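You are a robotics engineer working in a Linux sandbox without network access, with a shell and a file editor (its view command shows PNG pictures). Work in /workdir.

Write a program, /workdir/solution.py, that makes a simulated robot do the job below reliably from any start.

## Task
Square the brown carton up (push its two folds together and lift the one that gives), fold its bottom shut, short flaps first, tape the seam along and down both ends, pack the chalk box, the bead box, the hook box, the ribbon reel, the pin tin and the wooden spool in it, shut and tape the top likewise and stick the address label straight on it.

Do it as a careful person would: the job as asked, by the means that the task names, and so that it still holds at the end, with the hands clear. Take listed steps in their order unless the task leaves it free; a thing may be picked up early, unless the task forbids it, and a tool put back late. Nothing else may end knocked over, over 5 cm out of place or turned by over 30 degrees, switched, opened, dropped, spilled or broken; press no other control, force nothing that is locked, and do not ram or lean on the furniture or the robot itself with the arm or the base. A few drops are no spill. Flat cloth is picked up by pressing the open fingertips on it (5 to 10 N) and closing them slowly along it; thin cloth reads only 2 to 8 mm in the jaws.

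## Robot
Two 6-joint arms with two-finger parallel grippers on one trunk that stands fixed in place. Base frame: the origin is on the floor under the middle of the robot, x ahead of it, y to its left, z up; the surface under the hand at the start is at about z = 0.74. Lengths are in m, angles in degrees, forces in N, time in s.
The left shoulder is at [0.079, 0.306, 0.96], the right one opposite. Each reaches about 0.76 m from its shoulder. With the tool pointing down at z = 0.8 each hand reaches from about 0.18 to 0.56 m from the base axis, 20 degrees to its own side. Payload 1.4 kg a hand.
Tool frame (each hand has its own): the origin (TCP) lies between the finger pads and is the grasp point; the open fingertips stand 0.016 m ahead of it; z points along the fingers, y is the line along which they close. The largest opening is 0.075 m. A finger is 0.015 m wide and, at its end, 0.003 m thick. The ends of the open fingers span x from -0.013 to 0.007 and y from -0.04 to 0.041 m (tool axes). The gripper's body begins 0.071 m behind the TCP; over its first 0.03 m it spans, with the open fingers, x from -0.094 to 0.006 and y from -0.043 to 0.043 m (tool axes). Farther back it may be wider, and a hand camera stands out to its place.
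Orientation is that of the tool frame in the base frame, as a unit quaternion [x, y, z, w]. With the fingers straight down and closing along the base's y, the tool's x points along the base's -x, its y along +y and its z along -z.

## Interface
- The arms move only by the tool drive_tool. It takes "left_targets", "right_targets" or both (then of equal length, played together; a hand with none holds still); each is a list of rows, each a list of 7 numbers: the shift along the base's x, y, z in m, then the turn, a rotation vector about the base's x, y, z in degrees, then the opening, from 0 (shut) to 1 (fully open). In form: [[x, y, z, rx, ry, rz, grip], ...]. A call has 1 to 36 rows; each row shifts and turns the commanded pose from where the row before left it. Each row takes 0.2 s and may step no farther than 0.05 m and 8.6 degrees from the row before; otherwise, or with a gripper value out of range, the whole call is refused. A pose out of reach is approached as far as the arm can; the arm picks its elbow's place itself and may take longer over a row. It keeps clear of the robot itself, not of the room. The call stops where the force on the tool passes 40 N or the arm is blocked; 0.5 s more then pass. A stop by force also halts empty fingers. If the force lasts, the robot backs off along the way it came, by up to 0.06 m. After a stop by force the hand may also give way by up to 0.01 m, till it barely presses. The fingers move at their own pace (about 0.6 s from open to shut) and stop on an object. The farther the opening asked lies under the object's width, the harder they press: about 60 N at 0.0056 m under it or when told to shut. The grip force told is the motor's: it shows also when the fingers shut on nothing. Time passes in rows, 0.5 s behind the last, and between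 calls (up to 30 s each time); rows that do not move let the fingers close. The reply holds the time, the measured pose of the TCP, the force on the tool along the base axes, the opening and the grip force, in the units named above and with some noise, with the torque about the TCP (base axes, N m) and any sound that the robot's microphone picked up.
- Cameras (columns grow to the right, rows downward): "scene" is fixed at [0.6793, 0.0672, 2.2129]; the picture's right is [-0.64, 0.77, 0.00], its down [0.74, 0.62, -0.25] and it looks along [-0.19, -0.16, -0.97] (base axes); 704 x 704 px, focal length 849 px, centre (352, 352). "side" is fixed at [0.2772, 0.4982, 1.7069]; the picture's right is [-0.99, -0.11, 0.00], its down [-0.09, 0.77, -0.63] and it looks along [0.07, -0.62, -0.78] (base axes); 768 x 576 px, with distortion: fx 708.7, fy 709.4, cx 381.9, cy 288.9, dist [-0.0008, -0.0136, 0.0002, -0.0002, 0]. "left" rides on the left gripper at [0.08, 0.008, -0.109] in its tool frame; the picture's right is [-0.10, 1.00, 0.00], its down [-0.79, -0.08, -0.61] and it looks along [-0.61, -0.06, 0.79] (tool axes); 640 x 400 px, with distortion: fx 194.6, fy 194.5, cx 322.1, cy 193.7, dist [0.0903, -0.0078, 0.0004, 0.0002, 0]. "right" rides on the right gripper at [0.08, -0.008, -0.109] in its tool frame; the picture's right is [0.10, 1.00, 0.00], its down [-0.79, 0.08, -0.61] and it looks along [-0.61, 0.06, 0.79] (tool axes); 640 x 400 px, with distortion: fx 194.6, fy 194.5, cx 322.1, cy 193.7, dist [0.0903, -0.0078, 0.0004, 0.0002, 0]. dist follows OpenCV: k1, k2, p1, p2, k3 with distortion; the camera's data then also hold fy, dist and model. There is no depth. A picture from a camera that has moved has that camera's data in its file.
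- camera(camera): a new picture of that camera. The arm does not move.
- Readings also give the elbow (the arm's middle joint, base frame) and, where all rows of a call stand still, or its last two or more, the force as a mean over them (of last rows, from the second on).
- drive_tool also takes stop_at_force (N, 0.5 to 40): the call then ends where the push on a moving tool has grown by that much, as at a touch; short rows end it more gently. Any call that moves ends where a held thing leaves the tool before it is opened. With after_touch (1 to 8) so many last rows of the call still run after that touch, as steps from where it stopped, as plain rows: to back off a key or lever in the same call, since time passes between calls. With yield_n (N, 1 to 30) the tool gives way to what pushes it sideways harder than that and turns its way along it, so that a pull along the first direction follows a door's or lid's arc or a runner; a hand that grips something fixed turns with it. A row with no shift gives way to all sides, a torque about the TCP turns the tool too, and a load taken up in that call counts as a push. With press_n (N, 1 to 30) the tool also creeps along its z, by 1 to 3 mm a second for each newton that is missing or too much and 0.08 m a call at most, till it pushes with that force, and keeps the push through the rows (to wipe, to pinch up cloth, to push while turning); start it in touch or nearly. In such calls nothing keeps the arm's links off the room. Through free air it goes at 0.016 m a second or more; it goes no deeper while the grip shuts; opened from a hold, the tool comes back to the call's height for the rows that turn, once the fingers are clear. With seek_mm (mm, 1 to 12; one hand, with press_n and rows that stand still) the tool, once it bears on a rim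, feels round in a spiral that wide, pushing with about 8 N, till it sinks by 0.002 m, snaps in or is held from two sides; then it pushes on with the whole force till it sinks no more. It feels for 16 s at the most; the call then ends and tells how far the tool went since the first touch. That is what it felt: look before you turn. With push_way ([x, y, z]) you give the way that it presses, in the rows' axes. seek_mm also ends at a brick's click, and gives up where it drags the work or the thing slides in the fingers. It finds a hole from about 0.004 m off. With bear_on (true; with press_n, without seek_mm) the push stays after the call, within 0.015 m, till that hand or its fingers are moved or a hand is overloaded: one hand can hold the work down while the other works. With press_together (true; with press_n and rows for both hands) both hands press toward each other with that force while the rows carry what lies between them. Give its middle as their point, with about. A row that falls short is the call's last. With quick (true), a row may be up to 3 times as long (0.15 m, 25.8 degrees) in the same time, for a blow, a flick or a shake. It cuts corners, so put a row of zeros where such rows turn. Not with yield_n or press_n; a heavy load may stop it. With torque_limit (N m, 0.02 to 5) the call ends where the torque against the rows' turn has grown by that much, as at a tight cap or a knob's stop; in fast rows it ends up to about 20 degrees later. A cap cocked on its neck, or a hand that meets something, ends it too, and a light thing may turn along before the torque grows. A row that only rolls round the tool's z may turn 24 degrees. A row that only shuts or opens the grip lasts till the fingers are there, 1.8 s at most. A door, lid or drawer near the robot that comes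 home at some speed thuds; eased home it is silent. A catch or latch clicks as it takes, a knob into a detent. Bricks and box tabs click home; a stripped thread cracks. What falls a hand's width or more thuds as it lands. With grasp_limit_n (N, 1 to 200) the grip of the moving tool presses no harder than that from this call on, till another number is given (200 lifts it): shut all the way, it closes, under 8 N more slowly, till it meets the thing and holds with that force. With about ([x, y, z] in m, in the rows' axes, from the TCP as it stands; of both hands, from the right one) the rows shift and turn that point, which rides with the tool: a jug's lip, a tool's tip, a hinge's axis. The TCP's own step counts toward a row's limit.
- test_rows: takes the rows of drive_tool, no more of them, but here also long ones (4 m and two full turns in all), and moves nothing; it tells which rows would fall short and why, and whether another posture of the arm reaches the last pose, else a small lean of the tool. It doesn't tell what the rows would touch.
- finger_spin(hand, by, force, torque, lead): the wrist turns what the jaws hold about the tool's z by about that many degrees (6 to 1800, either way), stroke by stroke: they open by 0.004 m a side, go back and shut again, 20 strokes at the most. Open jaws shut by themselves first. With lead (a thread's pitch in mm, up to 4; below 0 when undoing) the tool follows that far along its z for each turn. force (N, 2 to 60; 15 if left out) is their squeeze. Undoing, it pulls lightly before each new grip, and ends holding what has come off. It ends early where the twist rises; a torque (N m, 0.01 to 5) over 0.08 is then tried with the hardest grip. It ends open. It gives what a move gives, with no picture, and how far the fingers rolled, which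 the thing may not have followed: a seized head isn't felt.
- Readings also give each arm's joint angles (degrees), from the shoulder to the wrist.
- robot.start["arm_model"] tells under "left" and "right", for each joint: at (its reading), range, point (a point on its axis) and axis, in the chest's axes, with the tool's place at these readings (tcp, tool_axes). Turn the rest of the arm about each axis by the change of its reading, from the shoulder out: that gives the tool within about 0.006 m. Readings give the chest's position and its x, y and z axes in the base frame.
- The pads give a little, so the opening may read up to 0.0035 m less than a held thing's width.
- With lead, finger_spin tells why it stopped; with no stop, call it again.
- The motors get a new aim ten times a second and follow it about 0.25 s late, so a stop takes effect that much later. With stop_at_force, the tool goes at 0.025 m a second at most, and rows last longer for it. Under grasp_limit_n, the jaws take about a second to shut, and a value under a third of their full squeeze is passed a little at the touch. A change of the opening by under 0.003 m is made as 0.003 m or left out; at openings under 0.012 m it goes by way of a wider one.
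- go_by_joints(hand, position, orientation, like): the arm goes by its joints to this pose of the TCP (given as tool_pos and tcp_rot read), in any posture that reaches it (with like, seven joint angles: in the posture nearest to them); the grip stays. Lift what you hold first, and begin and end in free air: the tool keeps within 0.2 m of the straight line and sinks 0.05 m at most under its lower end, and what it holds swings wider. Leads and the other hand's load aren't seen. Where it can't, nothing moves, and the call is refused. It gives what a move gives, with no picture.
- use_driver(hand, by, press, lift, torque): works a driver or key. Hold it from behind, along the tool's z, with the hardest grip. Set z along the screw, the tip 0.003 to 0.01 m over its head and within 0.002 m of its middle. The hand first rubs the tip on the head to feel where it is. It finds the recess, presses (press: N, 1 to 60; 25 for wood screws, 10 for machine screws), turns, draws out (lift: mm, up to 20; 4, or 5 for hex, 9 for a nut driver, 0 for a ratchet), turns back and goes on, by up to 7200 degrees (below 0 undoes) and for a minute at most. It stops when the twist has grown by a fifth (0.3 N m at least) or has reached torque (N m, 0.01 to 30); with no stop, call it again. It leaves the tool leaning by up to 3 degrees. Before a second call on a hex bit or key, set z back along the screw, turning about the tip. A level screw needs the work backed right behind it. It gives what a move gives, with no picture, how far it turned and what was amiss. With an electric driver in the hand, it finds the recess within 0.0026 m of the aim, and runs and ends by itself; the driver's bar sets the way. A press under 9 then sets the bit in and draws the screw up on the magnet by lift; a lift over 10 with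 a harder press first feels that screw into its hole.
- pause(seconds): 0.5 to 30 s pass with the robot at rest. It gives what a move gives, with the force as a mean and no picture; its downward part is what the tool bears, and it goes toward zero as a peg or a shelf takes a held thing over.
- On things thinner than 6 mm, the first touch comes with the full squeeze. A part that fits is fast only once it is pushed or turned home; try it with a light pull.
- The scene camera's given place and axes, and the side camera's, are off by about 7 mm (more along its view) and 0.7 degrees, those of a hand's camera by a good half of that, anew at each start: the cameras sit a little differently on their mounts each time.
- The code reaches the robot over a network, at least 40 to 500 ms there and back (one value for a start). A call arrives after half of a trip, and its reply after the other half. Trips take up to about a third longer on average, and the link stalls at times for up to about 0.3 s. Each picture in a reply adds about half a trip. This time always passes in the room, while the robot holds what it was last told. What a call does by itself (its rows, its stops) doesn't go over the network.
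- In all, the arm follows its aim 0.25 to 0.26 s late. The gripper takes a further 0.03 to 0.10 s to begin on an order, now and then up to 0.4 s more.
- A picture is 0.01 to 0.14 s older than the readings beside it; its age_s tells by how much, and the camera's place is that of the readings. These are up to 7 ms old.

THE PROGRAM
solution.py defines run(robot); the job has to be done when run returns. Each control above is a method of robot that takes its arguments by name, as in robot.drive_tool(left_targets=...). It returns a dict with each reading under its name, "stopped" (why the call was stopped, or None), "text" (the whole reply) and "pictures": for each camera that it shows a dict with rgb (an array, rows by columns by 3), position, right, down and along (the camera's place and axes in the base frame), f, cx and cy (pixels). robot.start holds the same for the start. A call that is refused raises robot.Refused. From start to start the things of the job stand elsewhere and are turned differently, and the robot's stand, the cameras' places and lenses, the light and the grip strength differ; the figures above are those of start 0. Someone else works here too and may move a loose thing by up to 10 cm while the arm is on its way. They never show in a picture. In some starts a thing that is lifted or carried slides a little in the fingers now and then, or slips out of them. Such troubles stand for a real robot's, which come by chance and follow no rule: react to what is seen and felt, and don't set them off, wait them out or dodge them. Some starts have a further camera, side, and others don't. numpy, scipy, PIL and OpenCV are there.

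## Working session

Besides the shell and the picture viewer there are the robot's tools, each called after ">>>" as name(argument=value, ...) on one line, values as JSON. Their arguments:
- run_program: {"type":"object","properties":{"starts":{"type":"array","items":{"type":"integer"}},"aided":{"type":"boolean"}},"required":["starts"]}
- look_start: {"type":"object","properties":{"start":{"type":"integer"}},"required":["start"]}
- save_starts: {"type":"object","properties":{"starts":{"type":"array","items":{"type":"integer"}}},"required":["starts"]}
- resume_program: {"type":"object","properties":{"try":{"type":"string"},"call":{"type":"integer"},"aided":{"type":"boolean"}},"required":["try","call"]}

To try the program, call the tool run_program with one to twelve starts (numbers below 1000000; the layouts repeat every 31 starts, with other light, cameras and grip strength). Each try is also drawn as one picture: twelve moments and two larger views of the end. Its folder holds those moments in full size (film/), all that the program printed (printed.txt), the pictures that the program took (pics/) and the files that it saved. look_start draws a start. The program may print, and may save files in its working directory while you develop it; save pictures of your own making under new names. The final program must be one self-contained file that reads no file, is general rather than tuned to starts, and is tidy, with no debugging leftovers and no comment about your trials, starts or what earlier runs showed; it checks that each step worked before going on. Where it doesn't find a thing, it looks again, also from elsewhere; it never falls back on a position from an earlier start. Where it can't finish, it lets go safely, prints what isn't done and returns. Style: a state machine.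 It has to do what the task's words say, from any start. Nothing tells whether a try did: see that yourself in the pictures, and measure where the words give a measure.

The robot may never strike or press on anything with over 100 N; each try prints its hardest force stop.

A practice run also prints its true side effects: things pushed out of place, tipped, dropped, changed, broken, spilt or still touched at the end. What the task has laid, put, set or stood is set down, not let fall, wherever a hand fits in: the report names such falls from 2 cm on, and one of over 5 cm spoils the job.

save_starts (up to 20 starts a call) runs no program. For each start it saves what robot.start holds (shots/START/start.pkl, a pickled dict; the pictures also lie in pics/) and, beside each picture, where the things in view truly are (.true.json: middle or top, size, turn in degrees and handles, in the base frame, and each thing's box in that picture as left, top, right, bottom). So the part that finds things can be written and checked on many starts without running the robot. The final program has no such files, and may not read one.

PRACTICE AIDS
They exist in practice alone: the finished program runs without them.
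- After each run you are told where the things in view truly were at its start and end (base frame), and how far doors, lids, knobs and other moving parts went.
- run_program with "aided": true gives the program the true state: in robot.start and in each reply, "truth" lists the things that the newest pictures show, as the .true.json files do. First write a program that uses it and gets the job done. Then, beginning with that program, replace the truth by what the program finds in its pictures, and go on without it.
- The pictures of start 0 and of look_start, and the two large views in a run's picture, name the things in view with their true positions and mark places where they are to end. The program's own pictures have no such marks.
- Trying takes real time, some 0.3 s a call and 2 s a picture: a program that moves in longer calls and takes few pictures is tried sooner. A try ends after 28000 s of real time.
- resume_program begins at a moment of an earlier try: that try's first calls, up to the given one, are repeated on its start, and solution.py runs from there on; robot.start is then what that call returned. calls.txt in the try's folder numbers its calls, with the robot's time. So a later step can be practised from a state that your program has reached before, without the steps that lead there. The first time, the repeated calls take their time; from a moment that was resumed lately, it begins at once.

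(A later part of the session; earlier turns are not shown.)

View /workdir/v/a.png

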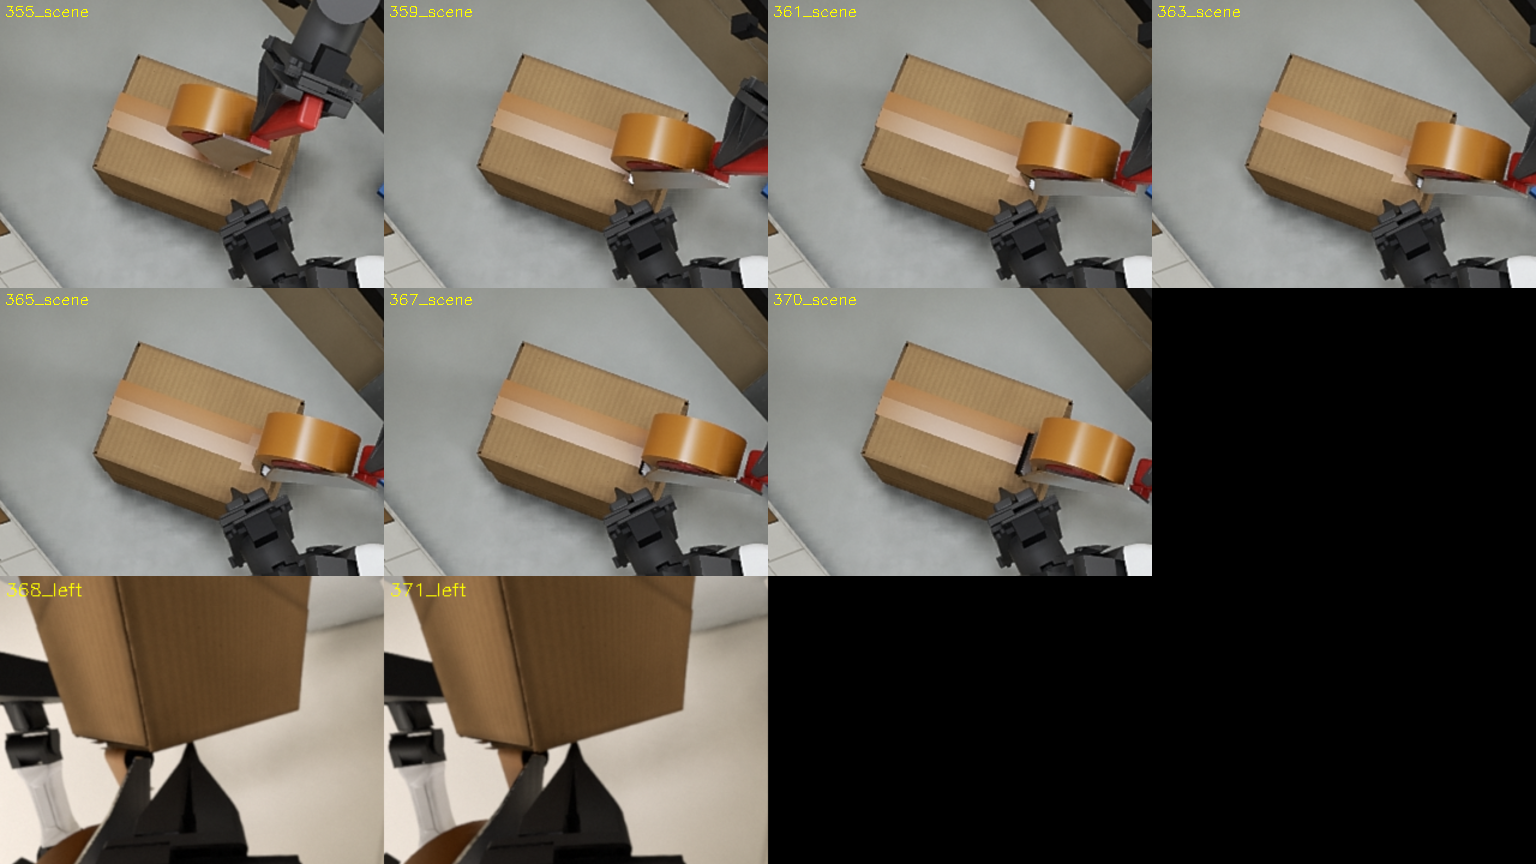

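```bash
cd /workdir; ls; cat solution.py
```

```text
pics
runs
shots
solution.py
src
start0
tools
v
import sys; sys.path.insert(0,'/workdir/src')
from dev import *
def run(robot):
    a=Arms(robot); eye=Eye(robot); D=(0.408,-0.204,-57); h='right'; a.opening[h]=0; l='left'
    B=boxof(eye,D); g=Gun(a,B,eye); a.cmd[h]=lastcmd('057',h,1); a.load[h]=gun_load(g.G)
    P=dict(pic=None,y=0.003); g.off=vec(0,-0.012,0)
    g.go(-0.06,0.022,70,0,-6,**P)
    p=g.top-0.075*B.e+0.055*B.f; L=tipped(p,RZ(B.yaw-42,20))
    a.travel(l,shifted(L,0.045*UP),[standing(B.c,B.yaw,(0.227,0.157,B.H))],0); a.settle(l,shifted(L,0.045*UP)); a.line(l,shifted(L,0.012*UP))
    a.line(l,loaded(l,shifted(L,0.012*UP),[(-15*UP,p)]),0.008); brief(a,l); eye.state('scene')
    P['pic']='scene'
    g.go(-0.095,0.022,52,-1,-6,**P); g.go(-0.12,0.022,50,-1,-5,**P); g.go(-0.134,0.018,50,1,-3,rounds=1,**P); g.go(-0.14,0.005,50,2.5,-2,rounds=1,**P)
    g.go(-0.14,-0.015,50,4,-1,rounds=1,**P); eye.state('left'); g.go(-0.14,-0.055,50,4,-1,rounds=1,**P); eye.state('left')
    P['pic']=None
    for b in (56,62,68,74): g.go(-0.14,-0.055,b,4,0,rounds=1,**P)
    eye.state('left'); g.go(-0.16,-0.05,70,0,0,**P); g.go(-0.19,-0.0,70,0,0,**P); eye.state('scene','left','side')
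```

```bash
cd /workdir; cat src/kin.py src/body.py src/motion.py
```

```text
import math
import numpy as np
import cv2
from scipy.spatial.transform import Rotation as Rot

TABLE = 0.74
UP = np.array([0.0, 0.0, 1.0])
HANDS = ('left', 'right')
SIDE = {'left': 1.0, 'right': -1.0}
Q_LOW = np.array([-148.0, -88.0, 2.0, -88.0, -88.0, -118.0])
Q_HIGH = np.array([148.0, 118.0, 175.0, 88.0, 88.0, 118.0])
UPPER, FORE, WRIST, HAND, CRANK = 0.264, (0.245, 0.06), 0.074, 0.1663, 0.044
TOOL_IN_WRIST = np.array([[0.0, 0.0, 1.0], [0.0, 1.0, 0.0], [-1.0, 0.0, 0.0]])


def vec(*a):
    return np.array(a, float)


def unit(v):
    v = np.asarray(v, float)
    return v / np.linalg.norm(v)


def rx(a):
    c, s = math.cos(math.radians(a)), math.sin(math.radians(a))
    return np.array([[1, 0, 0], [0, c, -s], [0, s, c]])


def ry(a):
    c, s = math.cos(math.radians(a)), math.sin(math.radians(a))
    return np.array([[c, 0, s], [0, 1, 0], [-s, 0, c]])


def rz(a):
    c, s = math.cos(math.radians(a)), math.sin(math.radians(a))
    return np.array([[c, -s, 0], [s, c, 0], [0, 0, 1]])


def turn(axis, angle):
    return Rot.from_rotvec(unit(axis) * math.radians(angle)).as_matrix()


def rotvec(R):
    return np.degrees(Rot.from_matrix(R).as_rotvec())


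def wrap(a, period=360.0):
    return (a + period / 2) % period - period / 2


def frame(p=(0, 0, 0), R=None):
    T = np.eye(4)
    T[:3, 3] = p
    if R is not None:
        T[:3, :3] = R
    return T


def inv(T):
    return frame(-T[:3, :3].T @ T[:3, 3], T[:3, :3].T)


def apply(T, P):
    return np.asarray(P, float) @ T[:3, :3].T + T[:3, 3]


def shifted(T, d):
    return frame(T[:3, 3] + d, T[:3, :3])


def axes(z, y):
    """Tool orientation with its z along z and its y as near to y as may be."""
    z = unit(z)
    y = unit(np.asarray(y, float) - z * np.dot(y, z))
    return np.column_stack([np.cross(y, z), y, z])


def blend(A, B, s):
    w = Rot.from_matrix(B[:3, :3] @ A[:3, :3].T).as_rotvec()
    return frame(A[:3, 3] + s * (B[:3, 3] - A[:3, 3]), Rot.from_rotvec(w * s).as_matrix() @ A[:3, :3])


def gap(A, B):
    return np.linalg.norm(B[:3, 3] - A[:3, 3]), np.linalg.norm(rotvec(B[:3, :3] @ A[:3, :3].T))


def arm_base(hand):
    return vec(0.06, 0.3 * SIDE[hand], 0.96)


def joints_of(hand, angles):
    """The six joint angles, with the same senses for both arms, from a reading."""
    s = -SIDE[hand]
    a = angles
    return vec(s * a[0], a[1], a[3], a[4], -s * (a[5] - 90), s * a[6])


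def chain(hand, q):
    """Frames of shoulder, elbow, wrist pitch, wrist yaw and tool."""
    shoulder = frame(arm_base(hand), rz(q[0])) @ frame((0.02, 0, 0), ry(q[1]))
    elbow = shoulder @ frame((0, 0, UPPER), ry(q[2] - 90))
    pitch = elbow @ frame((FORE[0], 0, FORE[1]), ry(q[3]))
    yaw = pitch @ frame((WRIST, 0, 0), rz(q[4]))
    tool = yaw @ frame(R=rx(q[5])) @ frame((HAND, 0, -CRANK), TOOL_IN_WRIST)
    return shoulder, elbow, pitch, yaw, tool


def fk(hand, q):
    return chain(hand, q)[-1]


def ik(hand, T):
    """Joint angles for a tool pose (elbow up), or None beyond the arm's length."""
    R = T[:3, :3]
    w = T[:3, 3] - HAND * R[:, 2] - CRANK * R[:, 0] - arm_base(hand)
    q1 = math.degrees(math.atan2(w[1], w[0]))
    M = rz(-q1) @ R @ TOOL_IN_WRIST.T
    q5 = math.degrees(math.asin(max(-1.0, min(1.0, M[1, 0]))))
    pitch = math.atan2(-M[2, 0], M[0, 0])
    if pitch < -math.pi / 2:
        pitch += 2 * math.pi
    N = rz(-q5) @ ry(-math.degrees(pitch)) @ M
    q6 = math.degrees(math.atan2(N[2, 1], N[1, 1]))
    r = math.hypot(w[0], w[1]) - 0.02 - WRIST * math.cos(pitch)
    z = w[2] + WRIST * math.sin(pitch)
    fore = math.hypot(*FORE)
    c = (r * r + z * z - UPPER ** 2 - fore ** 2) / (2 * UPPER * fore)
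    if abs(c) > 1:
        return None
    bend = math.acos(c)
    q2 = math.degrees(math.atan2(r, z) - math.atan2(fore * math.sin(bend), UPPER + fore * c))
    q3 = math.degrees(bend + math.atan2(FORE[1], FORE[0]))
    return vec(q1, q2, q3, math.degrees(pitch) - q2 - q3 + 90, q5, q6)


def margin(hand, T):
    """Degrees that the joints have to spare at a tool pose; negative where it is out of reach."""
    q = ik(hand, T)
    if q is None:
        return -90.0
    return float(min((q - Q_LOW).min(), (Q_HIGH - q).min(), q[2] - 22.0))


STIFFNESS = np.array([4.5, 4.5, 4.5, 0.28, 0.28, 0.21])


def joint_axes(hand, q):
    """A point on the axis of each joint, and the axes."""
    shoulder, elbow, pitch, yaw, _ = chain(hand, q)
    points = [arm_base(hand)] + [T[:3, 3] for T in (shoulder, elbow, pitch, yaw, yaw)]
    return np.array(points), np.array([UP, shoulder[:3, 1], elbow[:3, 1], pitch[:3, 1], yaw[:3, 2], yaw[:3, 0]])


def loaded(hand, T, pushes):
    """The command under which the soft joints hold the tool at T while it pushes with (force, point) pairs."""
    q = ik(hand, T)
    points, ways = joint_axes(hand, q)
    torque = sum((np.cross(p - points, f) * ways).sum(axis=1) for f, p in pushes)
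    return fk(hand, q + torque / STIFFNESS)
from kin import *


# ---------------------------------------------------------------- room and clearances

class Block:
    """A box in the room, given by the frame of its middle and its half sizes."""

    def __init__(self, T, half):
        self.T, self.half = T, np.asarray(half, float)

    def distance(self, P):
        d = np.abs((P - self.T[:3, 3]) @ self.T[:3, :3]) - self.half
        return np.linalg.norm(np.maximum(d, 0), axis=1) + np.minimum(d.max(axis=1), 0)


def standing(p, yaw, size):
    """A box of the given size that stands on the table at p."""
    return Block(frame((p[0], p[1], TABLE + size[2] / 2), rz(yaw)), np.asarray(size) / 2)


PLATFORM = Block(frame((-0.1, 0, 0.8)), (0.235, 0.47, 0.105))
FINGER = np.array([[0.0, 0.0015, 0.012, 0.004], [-0.002, 0.002, 0.0, 0.005], [-0.004, 0.003, -0.016, 0.007],
                   [-0.004, 0.006, -0.036, 0.009], [-0.026, 0.005, -0.04, 0.009], [-0.007, 0.011, -0.06, 0.013],
                   [-0.034, 0.011, -0.06, 0.013], [-0.062, 0.008, -0.066, 0.011], [-0.087, 0.004, -0.073, 0.01]])
PALM = np.array([[x, y, -0.089, 0.021] for x in (-0.013, -0.044, -0.075) for y in (-0.025, 0.025)]
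                + [[-0.044, 0, -0.118, 0.032], [-0.044, 0, -0.15, 0.033], [0.0, 0, -0.108, 0.01],
                   [0.03, 0, -0.113, 0.01], [0.055, 0, -0.118, 0.01], [0.089, 0, -0.126, 0.028]])
TIPS = 6


def hand_balls(opening):
    """Balls (x, y, z, radius) that fill the hand; the first TIPS of them are the finger ends."""
    pairs = [row * (1, s, 1, 1) + (0, s * opening / 2, 0, 0) for row in FINGER for s in (1, -1)]
    return np.vstack([pairs, PALM])


def arm_balls(hand, q, shape):
    """Balls of the hand's shape and of the arm's links in the base frame."""
    shoulder, elbow, pitch, yaw, tool = chain(hand, q)
    s, e, p = shoulder[:3, 3], elbow[:3, 3], pitch[:3, 3]
    bend = apply(elbow, (0.04, 0, FORE[1]))
    links = [(*yaw[:3, 3], 0.036), (*apply(yaw, (0, 0, 0.058)), 0.038), (*p, 0.043)]
    links += [(*(p + (bend - p) * t), 0.036) for t in (0.25, 0.5, 0.75, 1.0)]
    links += [(*e, 0.052)] + [(*(s + (e - s) * t), 0.04) for t in (0.75, 0.5, 0.25)] + [(*s, 0.058)]
    return np.vstack([np.column_stack([apply(tool, shape[:, :3]), shape[:, 3]]), links])


def room_gap(balls, blocks):
    """The least distance between the balls and the table or any of the blocks."""
    P, r = balls[:, :3], balls[:, 3]
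    return min([(P[:, 2] - r).min() - TABLE] + [(b.distance(P) - r).min() for b in blocks])


def self_gap(balls):
    """The least distance between an arm's outer part and the platform or its own upper arm."""
    outer, upper = balls[:-9], balls[-3:]
    return min((PLATFORM.distance(outer[:, :3]) - outer[:, 3]).min(), arms_gap(outer, upper))


def arms_gap(a, b):
    d = np.linalg.norm(a[:, None, :3] - b[None, :, :3], axis=2)
    return (d - a[:, None, 3] - b[None, :, 3]).min()


def comfort(hand, T, opening, blocks=(), other=None, load=None):
    """How well a pose can be taken: the least of the spare joint angle (degrees) and the gaps (mm).

    The finger ends are left out of the gaps to the room, as they are meant to touch."""
    m = margin(hand, T)
    if m < 0:
        return m - 30
    shape = hand_balls(opening) if load is None else np.vstack([hand_balls(opening), load])
    balls = arm_balls(hand, ik(hand, T), shape)
    gaps = [self_gap(balls) - 0.01, room_gap(balls[2 * TIPS:], blocks)]
    if other is not None:
        gaps.append(arms_gap(balls, other) - 0.02)
    return min(m, 1000 * min(gaps))
from body import *


# ---------------------------------------------------------------- moving the arms

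OPEN = 0.075
PARK = {'left': vec(25, -12, 95, 70, 0, 0), 'right': vec(5, -25, 85, 70, 0, 0)}


class Trouble(Exception):
    """A step did not go as it should."""


def between(A, B, step=0.03, turn_step=7.0):
    """Poses on the straight way from A to B, without A."""
    d, a = gap(A, B)
    n = max(1, math.ceil(max(d / step, a / turn_step) - 1e-6))
    return [blend(A, B, (i + 1) / n) for i in range(n)]


def by_joints(hand, qa, qb, step=0.036, turn_step=7.5):
    """Poses on the way from one set of joint angles to another, without the first."""
    n = max(1, int(np.abs(qb - qa).max() / turn_step))
    while True:
        poses = [fk(hand, qa + (qb - qa) * i / n) for i in range(n + 1)]
        steps = np.array([gap(a, b) for a, b in zip(poses, poses[1:])]).max(axis=0)
        over = max(steps[0] / step, steps[1] / turn_step)
        if over <= 1:
            return poses[1:]
        n = max(n + 1, int(n * over))


def other(hand):
    return HANDS[1 - HANDS.index(hand)]


class Arms:
    """Drives the two arms and keeps track of what they were told."""

    def __init__(self, robot):
        self.robot = robot
        self.last = robot.pause(seconds=0.5)
        self.cmd = {h: self.pose(h) for h in HANDS}
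        self.opening = {h: min(OPEN, self.width(h)) for h in HANDS}
        self.load = {h: None for h in HANDS}
        self.rng = np.random.default_rng(1)

    def pose(self, hand):
        return frame(self.last[hand + '_tool_pos'], Rot.from_quat(self.last[hand + '_tcp_rot']).as_matrix())

    def width(self, hand):
        return self.last[hand + '_grip_width']

    def force(self, hand):
        return np.array(self.last[hand + '_force'], float)

    def joints(self, hand):
        return joints_of(hand, self.last[hand + '_joint angles'])

    def shape(self, hand):
        balls = hand_balls(max(self.opening[hand], self.width(hand)))
        return balls if self.load[hand] is None else np.vstack([balls, self.load[hand]])

    def balls(self, hand):
        return arm_balls(hand, self.joints(hand), self.shape(hand))

    def play(self, paths, openings=None, **options):
        """Runs through the poses of one or both hands. Returns why it stopped early, or None."""
        n = max(len(p) for p in paths.values())
        paths = {h: [self.cmd[h]] + list(p) + [p[-1]] * (n - len(p)) for h, p in paths.items()}
        self.opening.update(openings or {})
        for i in range(0, n, 36):
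            rows = {}
            for h, p in paths.items():
                part = p[i:i + 37]
                rows[h + '_targets'] = [
                    [*map(float, B[:3, 3] - A[:3, 3]), *map(float, rotvec(B[:3, :3] @ A[:3, :3].T)),
                     float(np.clip(self.opening[h] / OPEN, 0, 1))] for A, B in zip(part, part[1:])]
            self.last = self.robot.drive_tool(**rows, **options)
            LOG(self.last, {h: p[min(i + 36, n)] for h, p in paths.items()})
            short = [line for line in self.last['text'].split('\n') if 'out of reach' in line]
            stop = self.last['stopped'] or (short and short[0])
            if stop:
                for h in paths:
                    self.cmd[h] = self.pose(h)
                return stop
            for h, p in paths.items():
                self.cmd[h] = p[min(i + 36, n)]
        return None

    def run(self, paths, openings=None, **options):
        stop = self.play(paths, openings, **options)
        if stop:
            raise Trouble(stop)

    def line(self, hand, T, step=0.02, opening=None, **options):
        self.run({hand: between(self.cmd[hand], T, step)}, None if opening is None else {hand: opening}, **options)

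    def shift(self, hand, d, step=0.02, **options):
        self.line(hand, shifted(self.cmd[hand], d), step, **options)

    def grip(self, hand, opening, **options):
        self.run({hand: [self.cmd[hand]]}, {hand: opening}, **options)

    def settle(self, hand, T, rounds=2, within=0.002):
        """Makes up for the sag and friction of the joints till the hand is read at T."""
        for _ in range(rounds):
            now = self.pose(hand)
            d, w = T[:3, 3] - now[:3, 3], rotvec(T[:3, :3] @ now[:3, :3].T)
            if np.linalg.norm(d) < within and np.linalg.norm(w) < 1.5:
                return
            R = Rot.from_rotvec(np.radians(0.7 * w)).as_matrix() @ self.cmd[hand][:3, :3]
            self.line(hand, frame(self.cmd[hand][:3, 3] + 0.8 * d, R), 0.006)

    def feel(self, hand, d, force=4.0):
        """Moves by d till something is touched. Tells whether anything was."""
        stop = self.play({hand: between(self.cmd[hand], shifted(self.cmd[hand], d), 0.003)}, stop_at_force=force)
        if stop and 'out of reach' in stop:
            raise Trouble(stop)
        return bool(stop)

    def route(self, hand, goal, blocks):
        """Joint angles on a clear way to the goal."""
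        start, shape, beside = self.joints(hand), self.shape(hand), self.balls(other(hand))

        def room(q):
            balls = arm_balls(hand, q, shape)
            return min(room_gap(balls, blocks), self_gap(balls), arms_gap(balls, beside) - 0.015)

        ends = [(q, room(q)) for q in (start, goal)]
        weights = vec(1, 1, 0.8, 0.5, 0.4, 0.25)

        def far(a, b):
            return np.linalg.norm((a - b) * weights)

        def clear(a, b):
            n = int(far(a, b) / 2.0) + 1
            for i in sorted(range(1, n + 1), key=lambda k: -(k & -k)):
                q = a + (b - a) * i / n
                if room(q) < min([0.035] + [min(g, 0.035) - 0.004 + 0.001 * far(q, e) for e, g in ends]):
                    return False
            return True

        if clear(start, goal):
            return [start, goal]
        low, high = Q_LOW + 8, Q_HIGH - 8
        low[2] = 48
        trees = [[(start, None)], [(goal, None)]]

        def trace(tree, i):
            return [] if i is None else trace(tree, tree[i][1]) + [tree[i][0]]

        for k in range(1500):
            tree, opposite = trees[k % 2], trees[1 - k % 2]
            i = self.rng.integers(len(tree)) if k > 60 else 0
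            q = tree[i][0] + self.rng.normal(size=6) * vec(12, 10, 14, 16, 18, 25) * self.rng.uniform(0.3, 1.6)
            q = np.clip(q + vec(0, -9, -3, 0, 0, 0), low, high)
            if not clear(tree[i][0], q):
                continue
            tree.append((q, i))
            for j in np.argsort([far(q, node[0]) for node in opposite])[:2]:
                if clear(q, opposite[j][0]):
                    way = trace(tree, len(tree) - 1) + trace(opposite, j)[::-1]
                    way = way[::-1] if k % 2 else way
                    short = [way.pop(0)]
                    while way:
                        m = next((m for m in range(len(way) - 1, 0, -1) if clear(short[-1], way[m])), 0)
                        short.append(way[m])
                        way = way[m + 1:]
                    return short
        raise Trouble('no clear way for the %s arm' % hand)

    def travel(self, hand, T, blocks, opening=None, step=0.036):
        """Takes a hand to T through free air."""
        if margin(hand, T) < 0:
            raise Trouble('a pose is out of the reach of the %s arm' % hand)
        if opening is not None:
            self.opening[hand] = opening
        way = self.route(hand, ik(hand, T), blocks)
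        poses = between(self.cmd[hand], fk(hand, way[0]), step)[:-1]
        for a, b in zip(way, way[1:]):
            poses += by_joints(hand, a, b, step, 7.0 * step / 0.036)
        path = [self.cmd[hand]]
        for P in poses + [T]:
            path += between(path[-1], P, 0.045, 8.2)
        self.run({hand: path[1:]})

    def park(self, hand, blocks):
        self.travel(hand, fk(hand, PARK[hand]), blocks)


def LOG(reply, cmd):
    import pickle
    open('log.txt', 'a').write(reply['text'] + '\n\n')
    pickle.dump(({k: v for k, v in reply.items() if k != 'pictures'}, cmd), open('log.pkl', 'ab'))
```

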